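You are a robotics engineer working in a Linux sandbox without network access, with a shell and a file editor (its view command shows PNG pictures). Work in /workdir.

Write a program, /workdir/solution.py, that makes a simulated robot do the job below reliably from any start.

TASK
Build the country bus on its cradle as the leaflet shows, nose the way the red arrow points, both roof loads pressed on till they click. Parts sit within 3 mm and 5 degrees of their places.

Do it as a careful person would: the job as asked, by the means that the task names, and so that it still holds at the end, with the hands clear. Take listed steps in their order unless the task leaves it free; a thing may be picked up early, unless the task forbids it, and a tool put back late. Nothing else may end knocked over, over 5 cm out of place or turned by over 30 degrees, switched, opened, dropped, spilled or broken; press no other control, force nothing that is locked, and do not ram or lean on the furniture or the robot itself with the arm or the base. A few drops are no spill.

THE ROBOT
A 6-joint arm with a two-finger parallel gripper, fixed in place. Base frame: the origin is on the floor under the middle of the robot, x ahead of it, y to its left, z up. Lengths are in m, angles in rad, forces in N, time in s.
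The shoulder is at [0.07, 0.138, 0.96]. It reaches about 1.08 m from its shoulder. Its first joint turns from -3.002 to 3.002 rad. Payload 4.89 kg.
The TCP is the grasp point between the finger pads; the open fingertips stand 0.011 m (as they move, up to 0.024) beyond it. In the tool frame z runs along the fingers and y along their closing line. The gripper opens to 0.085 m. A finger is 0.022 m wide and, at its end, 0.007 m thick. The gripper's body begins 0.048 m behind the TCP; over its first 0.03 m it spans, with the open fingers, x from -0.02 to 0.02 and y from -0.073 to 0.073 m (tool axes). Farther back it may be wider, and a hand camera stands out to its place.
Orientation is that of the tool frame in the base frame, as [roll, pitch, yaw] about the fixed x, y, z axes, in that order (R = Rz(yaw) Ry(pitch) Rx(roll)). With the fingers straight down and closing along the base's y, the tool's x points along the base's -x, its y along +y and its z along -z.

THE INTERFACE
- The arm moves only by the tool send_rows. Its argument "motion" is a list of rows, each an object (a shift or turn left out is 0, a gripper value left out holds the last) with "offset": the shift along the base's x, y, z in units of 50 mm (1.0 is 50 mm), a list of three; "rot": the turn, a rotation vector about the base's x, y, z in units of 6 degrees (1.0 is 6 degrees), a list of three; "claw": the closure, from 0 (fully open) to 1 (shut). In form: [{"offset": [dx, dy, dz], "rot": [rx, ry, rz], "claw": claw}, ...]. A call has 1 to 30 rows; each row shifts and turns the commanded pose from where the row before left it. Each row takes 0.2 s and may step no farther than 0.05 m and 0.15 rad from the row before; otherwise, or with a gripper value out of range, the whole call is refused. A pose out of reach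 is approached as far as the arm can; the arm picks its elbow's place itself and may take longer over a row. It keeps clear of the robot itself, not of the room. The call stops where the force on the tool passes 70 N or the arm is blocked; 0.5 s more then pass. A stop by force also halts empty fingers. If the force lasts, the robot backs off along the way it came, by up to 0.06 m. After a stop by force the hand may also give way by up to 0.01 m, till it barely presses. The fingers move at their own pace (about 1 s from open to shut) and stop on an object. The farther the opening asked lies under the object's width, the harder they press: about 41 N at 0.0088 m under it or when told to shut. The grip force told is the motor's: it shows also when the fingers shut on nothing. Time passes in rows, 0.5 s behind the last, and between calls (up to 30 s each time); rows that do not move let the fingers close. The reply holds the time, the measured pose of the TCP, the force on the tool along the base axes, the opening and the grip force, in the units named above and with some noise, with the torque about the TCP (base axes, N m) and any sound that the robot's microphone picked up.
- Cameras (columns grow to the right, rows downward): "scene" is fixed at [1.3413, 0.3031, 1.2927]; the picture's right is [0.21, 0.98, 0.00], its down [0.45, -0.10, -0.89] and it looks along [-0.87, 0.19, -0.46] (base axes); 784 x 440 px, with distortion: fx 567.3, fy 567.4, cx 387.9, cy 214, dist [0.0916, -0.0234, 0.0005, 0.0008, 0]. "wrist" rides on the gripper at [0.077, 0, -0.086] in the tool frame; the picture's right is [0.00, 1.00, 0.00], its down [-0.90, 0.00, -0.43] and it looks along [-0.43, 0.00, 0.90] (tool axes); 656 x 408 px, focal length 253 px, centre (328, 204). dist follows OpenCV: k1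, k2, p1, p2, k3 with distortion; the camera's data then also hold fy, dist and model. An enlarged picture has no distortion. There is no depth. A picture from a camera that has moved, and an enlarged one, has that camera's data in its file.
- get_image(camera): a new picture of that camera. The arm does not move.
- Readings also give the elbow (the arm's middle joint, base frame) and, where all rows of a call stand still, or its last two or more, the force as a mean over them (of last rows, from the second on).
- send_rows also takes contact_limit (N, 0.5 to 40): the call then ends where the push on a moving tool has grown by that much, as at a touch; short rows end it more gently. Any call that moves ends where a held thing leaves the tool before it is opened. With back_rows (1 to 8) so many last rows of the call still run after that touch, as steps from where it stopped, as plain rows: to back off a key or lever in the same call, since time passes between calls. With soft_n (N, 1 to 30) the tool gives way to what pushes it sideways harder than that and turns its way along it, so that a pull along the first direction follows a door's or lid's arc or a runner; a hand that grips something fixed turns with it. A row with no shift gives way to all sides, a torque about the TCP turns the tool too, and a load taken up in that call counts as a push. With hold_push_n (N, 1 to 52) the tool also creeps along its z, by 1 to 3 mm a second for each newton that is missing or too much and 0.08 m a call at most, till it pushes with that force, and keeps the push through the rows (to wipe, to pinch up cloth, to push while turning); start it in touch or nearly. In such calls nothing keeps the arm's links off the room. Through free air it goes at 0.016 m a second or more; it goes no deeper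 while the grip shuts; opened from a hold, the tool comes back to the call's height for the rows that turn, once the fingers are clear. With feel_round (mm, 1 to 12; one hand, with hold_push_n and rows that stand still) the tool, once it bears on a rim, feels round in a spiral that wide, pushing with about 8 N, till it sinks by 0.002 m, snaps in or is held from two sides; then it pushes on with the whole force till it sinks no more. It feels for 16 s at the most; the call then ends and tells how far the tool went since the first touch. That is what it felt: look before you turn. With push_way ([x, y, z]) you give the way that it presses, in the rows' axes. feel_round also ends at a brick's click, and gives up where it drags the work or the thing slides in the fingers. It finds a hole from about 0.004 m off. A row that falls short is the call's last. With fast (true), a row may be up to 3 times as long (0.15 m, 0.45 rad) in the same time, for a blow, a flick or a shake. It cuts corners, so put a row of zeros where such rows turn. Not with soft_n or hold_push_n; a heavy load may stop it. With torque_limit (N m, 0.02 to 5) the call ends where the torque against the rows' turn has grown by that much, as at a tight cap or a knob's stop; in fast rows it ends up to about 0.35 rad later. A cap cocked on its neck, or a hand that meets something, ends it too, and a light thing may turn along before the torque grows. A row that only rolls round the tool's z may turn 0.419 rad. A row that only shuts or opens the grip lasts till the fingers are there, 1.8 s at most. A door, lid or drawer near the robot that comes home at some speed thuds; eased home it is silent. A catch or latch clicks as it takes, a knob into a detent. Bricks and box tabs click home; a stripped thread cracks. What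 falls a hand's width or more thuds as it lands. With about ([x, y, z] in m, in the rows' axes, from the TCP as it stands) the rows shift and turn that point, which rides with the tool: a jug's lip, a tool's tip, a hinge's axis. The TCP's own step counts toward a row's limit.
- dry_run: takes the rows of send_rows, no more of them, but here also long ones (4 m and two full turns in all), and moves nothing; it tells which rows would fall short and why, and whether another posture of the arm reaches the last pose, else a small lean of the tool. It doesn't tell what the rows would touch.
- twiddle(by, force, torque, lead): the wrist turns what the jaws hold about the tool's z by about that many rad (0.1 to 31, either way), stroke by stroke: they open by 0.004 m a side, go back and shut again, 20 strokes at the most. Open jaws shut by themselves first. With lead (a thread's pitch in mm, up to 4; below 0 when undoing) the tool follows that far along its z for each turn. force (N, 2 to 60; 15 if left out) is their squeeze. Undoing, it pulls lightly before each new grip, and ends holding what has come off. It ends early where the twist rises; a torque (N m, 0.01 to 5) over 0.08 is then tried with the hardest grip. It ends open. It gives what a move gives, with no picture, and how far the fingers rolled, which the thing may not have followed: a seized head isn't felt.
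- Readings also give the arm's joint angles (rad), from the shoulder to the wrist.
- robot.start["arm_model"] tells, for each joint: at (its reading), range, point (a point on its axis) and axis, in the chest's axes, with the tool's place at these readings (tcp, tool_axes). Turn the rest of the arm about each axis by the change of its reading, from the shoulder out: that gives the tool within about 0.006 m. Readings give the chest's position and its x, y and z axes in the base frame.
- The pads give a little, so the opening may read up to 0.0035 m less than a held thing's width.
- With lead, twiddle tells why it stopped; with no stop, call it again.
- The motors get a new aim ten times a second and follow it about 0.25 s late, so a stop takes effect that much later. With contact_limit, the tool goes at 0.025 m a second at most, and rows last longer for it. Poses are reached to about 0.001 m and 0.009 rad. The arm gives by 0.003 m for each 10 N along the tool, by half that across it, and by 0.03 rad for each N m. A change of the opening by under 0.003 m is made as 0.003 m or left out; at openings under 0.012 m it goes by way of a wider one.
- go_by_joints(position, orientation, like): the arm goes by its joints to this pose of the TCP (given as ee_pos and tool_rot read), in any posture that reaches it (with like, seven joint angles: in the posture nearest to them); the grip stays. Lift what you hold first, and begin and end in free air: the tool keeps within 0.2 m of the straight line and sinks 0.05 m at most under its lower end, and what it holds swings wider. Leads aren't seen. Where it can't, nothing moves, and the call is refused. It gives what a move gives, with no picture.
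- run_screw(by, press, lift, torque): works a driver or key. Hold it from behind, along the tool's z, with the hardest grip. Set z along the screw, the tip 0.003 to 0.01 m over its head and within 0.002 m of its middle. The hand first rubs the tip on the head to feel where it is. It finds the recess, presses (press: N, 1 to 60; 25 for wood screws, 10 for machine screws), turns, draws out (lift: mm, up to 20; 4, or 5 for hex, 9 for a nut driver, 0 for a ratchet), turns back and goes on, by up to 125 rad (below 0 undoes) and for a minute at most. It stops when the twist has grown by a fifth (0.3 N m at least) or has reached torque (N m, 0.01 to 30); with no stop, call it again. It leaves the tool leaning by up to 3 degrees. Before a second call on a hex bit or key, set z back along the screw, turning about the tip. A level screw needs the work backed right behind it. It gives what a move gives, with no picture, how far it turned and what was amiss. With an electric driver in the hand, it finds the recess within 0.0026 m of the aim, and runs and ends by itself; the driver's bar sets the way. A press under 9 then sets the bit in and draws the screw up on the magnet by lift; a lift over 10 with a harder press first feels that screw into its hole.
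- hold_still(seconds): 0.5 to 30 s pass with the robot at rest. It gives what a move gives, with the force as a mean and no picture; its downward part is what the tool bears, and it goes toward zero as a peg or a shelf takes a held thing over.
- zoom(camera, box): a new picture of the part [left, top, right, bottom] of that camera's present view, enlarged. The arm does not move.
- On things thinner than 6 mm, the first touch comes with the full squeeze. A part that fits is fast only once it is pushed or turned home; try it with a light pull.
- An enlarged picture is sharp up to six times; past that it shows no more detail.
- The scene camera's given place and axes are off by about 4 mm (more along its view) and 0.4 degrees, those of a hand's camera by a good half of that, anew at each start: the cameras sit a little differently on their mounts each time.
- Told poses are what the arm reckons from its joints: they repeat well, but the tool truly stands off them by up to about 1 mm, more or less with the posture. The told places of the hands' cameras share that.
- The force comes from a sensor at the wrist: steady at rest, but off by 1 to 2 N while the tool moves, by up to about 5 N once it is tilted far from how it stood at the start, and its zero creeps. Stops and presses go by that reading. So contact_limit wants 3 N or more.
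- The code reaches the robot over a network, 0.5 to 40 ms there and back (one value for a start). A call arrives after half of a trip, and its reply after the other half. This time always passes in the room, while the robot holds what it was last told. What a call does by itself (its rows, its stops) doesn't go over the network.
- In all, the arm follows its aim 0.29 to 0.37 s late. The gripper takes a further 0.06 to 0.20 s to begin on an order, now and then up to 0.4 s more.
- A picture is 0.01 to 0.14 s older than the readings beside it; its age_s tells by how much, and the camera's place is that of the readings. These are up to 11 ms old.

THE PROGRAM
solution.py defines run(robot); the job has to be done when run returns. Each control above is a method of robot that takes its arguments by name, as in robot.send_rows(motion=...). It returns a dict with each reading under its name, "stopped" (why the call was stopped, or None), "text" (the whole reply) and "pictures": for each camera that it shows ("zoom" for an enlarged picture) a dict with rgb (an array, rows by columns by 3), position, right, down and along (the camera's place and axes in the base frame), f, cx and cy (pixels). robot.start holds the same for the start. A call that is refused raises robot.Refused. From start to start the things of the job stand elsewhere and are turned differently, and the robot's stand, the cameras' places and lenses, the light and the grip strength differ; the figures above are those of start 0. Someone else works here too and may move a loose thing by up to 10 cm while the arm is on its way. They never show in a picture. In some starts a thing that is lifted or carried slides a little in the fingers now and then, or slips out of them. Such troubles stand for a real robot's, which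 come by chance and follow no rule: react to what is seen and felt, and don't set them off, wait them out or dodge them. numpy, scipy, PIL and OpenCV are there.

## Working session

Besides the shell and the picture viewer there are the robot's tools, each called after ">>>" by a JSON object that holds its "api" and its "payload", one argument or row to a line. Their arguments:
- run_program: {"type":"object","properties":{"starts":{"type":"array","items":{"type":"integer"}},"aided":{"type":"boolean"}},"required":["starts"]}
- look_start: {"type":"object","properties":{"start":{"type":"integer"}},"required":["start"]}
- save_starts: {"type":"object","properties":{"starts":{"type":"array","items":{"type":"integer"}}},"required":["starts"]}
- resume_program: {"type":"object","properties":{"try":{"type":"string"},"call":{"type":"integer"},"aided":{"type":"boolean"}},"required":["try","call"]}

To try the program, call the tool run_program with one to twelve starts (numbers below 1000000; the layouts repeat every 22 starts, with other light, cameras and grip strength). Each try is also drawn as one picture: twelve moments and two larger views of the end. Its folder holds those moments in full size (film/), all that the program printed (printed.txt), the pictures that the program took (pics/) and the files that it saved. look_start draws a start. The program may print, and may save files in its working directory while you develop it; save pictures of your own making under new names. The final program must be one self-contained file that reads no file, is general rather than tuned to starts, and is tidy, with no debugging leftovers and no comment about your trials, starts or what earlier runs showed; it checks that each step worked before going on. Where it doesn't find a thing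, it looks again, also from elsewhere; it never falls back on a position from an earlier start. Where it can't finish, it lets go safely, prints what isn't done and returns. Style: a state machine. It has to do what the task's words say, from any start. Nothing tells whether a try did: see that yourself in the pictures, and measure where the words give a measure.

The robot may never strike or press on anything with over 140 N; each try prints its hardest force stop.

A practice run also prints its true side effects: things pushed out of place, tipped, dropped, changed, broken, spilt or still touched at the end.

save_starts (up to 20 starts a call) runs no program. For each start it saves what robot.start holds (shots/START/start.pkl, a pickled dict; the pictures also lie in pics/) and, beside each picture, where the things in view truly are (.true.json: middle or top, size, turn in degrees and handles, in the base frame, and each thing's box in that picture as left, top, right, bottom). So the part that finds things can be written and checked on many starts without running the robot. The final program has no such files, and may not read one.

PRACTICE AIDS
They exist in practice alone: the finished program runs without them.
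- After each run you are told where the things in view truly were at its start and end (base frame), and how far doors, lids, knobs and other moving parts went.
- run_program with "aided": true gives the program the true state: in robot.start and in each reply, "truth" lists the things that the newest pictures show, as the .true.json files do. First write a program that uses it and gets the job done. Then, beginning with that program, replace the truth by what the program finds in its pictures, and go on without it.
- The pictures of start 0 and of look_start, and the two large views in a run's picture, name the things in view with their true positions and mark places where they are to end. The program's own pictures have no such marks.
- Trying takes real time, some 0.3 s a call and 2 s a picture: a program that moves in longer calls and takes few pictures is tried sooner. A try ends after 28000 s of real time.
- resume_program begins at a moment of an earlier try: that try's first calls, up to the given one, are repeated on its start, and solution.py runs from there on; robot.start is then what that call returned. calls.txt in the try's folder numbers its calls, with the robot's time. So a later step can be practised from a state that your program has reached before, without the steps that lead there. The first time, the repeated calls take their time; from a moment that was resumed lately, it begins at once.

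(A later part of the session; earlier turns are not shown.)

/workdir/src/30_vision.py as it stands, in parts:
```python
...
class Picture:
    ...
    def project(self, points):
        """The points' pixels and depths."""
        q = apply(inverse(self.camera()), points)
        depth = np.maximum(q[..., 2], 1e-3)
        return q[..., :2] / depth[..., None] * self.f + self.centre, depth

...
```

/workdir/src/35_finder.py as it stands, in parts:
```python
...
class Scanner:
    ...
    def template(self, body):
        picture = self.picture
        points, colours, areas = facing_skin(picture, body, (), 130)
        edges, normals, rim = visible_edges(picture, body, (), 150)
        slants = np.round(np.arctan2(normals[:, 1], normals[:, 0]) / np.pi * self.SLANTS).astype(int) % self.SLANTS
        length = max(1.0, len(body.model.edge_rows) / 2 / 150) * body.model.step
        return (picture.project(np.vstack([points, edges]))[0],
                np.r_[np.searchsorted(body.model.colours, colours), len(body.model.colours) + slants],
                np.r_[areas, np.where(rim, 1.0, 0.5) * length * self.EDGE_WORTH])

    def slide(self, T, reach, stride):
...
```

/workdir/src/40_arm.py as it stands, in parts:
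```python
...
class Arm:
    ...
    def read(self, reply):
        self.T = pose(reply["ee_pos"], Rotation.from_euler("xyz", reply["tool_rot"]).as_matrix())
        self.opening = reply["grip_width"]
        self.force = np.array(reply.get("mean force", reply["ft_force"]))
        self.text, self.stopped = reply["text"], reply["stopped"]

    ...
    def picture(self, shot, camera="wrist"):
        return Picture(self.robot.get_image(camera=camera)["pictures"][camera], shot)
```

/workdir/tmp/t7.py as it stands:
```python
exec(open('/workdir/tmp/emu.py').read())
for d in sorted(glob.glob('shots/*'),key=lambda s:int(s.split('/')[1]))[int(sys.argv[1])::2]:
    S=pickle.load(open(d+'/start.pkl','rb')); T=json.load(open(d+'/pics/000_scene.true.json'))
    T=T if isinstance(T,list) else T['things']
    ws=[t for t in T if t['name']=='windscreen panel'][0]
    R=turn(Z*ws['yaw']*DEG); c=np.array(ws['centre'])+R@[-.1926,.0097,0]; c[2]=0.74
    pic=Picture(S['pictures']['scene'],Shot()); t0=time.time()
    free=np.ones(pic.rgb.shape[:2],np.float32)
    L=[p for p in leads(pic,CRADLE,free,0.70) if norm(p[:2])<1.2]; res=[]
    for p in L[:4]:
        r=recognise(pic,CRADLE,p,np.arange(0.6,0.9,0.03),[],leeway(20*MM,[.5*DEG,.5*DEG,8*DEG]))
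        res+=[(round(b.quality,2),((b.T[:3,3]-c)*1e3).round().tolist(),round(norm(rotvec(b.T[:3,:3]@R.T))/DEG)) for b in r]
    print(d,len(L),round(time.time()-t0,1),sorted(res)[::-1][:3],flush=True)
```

```bash
cd /workdir; python3 - <<'E'
p='src/35_finder.py'; s=open(p).read()
s=s.replace('''        return (picture.project(np.vstack([points, edges]))[0],
                np.r_[np.searchsorted(body.model.colours, colours), len(body.model.colours) + slants],
                np.r_[areas, np.where(rim, 1.0, 0.5) * length * self.EDGE_WORTH])
''','''        pixels, depth = picture.project(np.vstack([points, edges]))
        return (pixels, np.r_[np.searchsorted(body.model.colours, colours), len(body.model.colours) + slants],
                np.r_[areas, np.where(rim, 1.0, 0.5) * length * self.EDGE_WORTH] / depth ** 2)
''')
open(p,'w').write(s)
E
sed -i 's/round(b.quality,2)/round(float(b.quality),2)/' tmp/t7.py
export OMP_NUM_THREADS=1; python3 tmp/t7.py 0 > tmp/o0 & python3 tmp/t7.py 1 > tmp/o1; wait; cat tmp/o0 tmp/o1 | cut -c1-110
```

```text
shots/0 2 2.2 [(0.52, [14.0, -11.0, 14.0], 1), (0.47, [-44.0, 5.0, -15.0], 180), (0.35, [-306.0, 66.0, -142.0]
shots/2 3 3.1 [(0.51, [-21.0, 10.0, 1.0], 178), (0.43, [-41.0, 20.0, -5.0], 2), (0.34, [-1.0, 216.0, -114.0], 
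shots/4 5 4.1 [(0.54, [-100.0, 87.0, -38.0], 179), (0.46, [-10.0, 8.0, -2.0], 0), (0.29, [-171.0, 312.0, -153.
shots/6 4 4.1 [(0.51, [-145.0, 65.0, -46.0], 178), (0.43, [-125.0, 44.0, -43.0], 6), (0.31, [-393.0, 164.0, -1
shots/8 2 2.1 [(0.51, [7.0, -9.0, -3.0], 0), (0.49, [30.0, 23.0, -22.0], 177), (0.24, [-459.0, 244.0, -127.0],
shots/10 4 4.4 [(0.38, [-162.0, 88.0, -84.0], 7), (0.14, [-193.0, 114.0, -109.0], 172)]
shots/12 1 1.1 [(0.58, [2.0, -1.0, 6.0], 0), (0.52, [10.0, 17.0, -2.0], 179), (0.2, [56.0, 67.0, -43.0], 20)]
shots/14 3 3.0 [(0.6, [2.0, -9.0, -7.0], 1), (0.56, [0.0, -10.0, -6.0], 179), (0.24, [-514.0, 82.0, -13.0], 1)
shots/16 5 4.3 [(0.51, [-11.0, 15.0, -7.0], 1), (0.42, [-51.0, 62.0, -31.0], 180), (0.29, [73.0, 240.0, -156.0
shots/18 3 3.3 [(0.55, [3.0, -1.0, 4.0], 0), (0.51, [0.0, 1.0, 5.0], 180), (0.29, [-298.0, -353.0, 174.0], 83)
shots/20 1 1.2 [(0.65, [3.0, -6.0, 6.0], 0), (0.55, [-16.0, 9.0, -6.0], 180), (0.34, [1.0, -24.0, 3.0], 14)]
shots/22 1 1.1 [(0.49, [-20.0, 2.0, -5.0], 1), (0.39, [-67.0, 8.0, -18.0], 179)]
shots/33 3 3.4 [(0.58, [-3.0, -0.0, 8.0], 0), (0.55, [37.0, -8.0, -16.0], 179), (0.11, [-115.0, 411.0, -148.0]
shots/1 3 3.2 [(0.53, [8.0, -3.0, 4.0], 1), (0.48, [-51.0, 30.0, -29.0], 180), (0.32, [-221.0, 88.0, -115.0], 
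shots/3 3 3.2 [(0.45, [-2.0, 0.0, -10.0], 1), (0.37, [-162.0, 54.0, -90.0], 178), (0.29, [-254.0, 86.0, -126.0
shots/5 4 4.1 [(0.49, [-84.0, 52.0, -43.0], 178), (0.38, [-28.0, 18.0, -18.0], 4), (0.36, [24.0, 195.0, -168.0
shots/7 4 4.2 [(0.49, [5.0, 1.0, 8.0], 0), (0.36, [-245.0, 30.0, -97.0], 178)]
shots/9 4 4.1 [(0.54, [-7.0, 0.0, 0.0], 0), (0.53, [-7.0, 0.0, 0.0], 180), (0.28, [-791.0, 279.0, -126.0], 178
shots/11 3 3.1 [(0.59, [-4.0, 6.0, -7.0], 1), (0.53, [-8.0, 52.0, -28.0], 180), (0.0, [226.0, -845.0, 135.0], 
shots/13 4 4.2 [(0.41, [-53.0, 16.0, -12.0], 2), (0.39, [-95.0, 149.0, -160.0], 1), (0.37, [-96.0, 149.0, -160
shots/15 3 2.9 [(0.52, [-14.0, -9.0, 1.0], 1), (0.5, [-16.0, -9.0, 2.0], 180), (0.06, [-135.0, 722.0, -140.0],
shots/17 3 3.0 [(0.67, [1.0, -1.0, -4.0], 0), (0.62, [-1.0, -3.0, -2.0], 180), (0.26, [3.0, -7.0, -5.0], 164)]
shots/19 3 3.2 [(0.43, [-106.0, 29.0, -41.0], 3), (0.31, [-241.0, 75.0, -117.0], 174), (0.26, [-56.0, 1.0, -20
shots/21 3 3.2 [(0.55, [-15.0, 8.0, -4.0], 1), (0.51, [-107.0, 48.0, -50.0], 180), (0.3, [-281.0, 101.0, -136.
shots/23 6 4.5 [(0.36, [-187.0, 146.0, -158.0], 179), (0.3, [-275.0, 44.0, -84.0], 10), (0.24, [-517.0, 101.0,
shots/34 5 4.0 [(0.62, [0.0, -1.0, -2.0], 0), (0.49, [9.0, 17.0, -10.0], 179), (0.26, [149.0, -58.0, -139.0], 
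```

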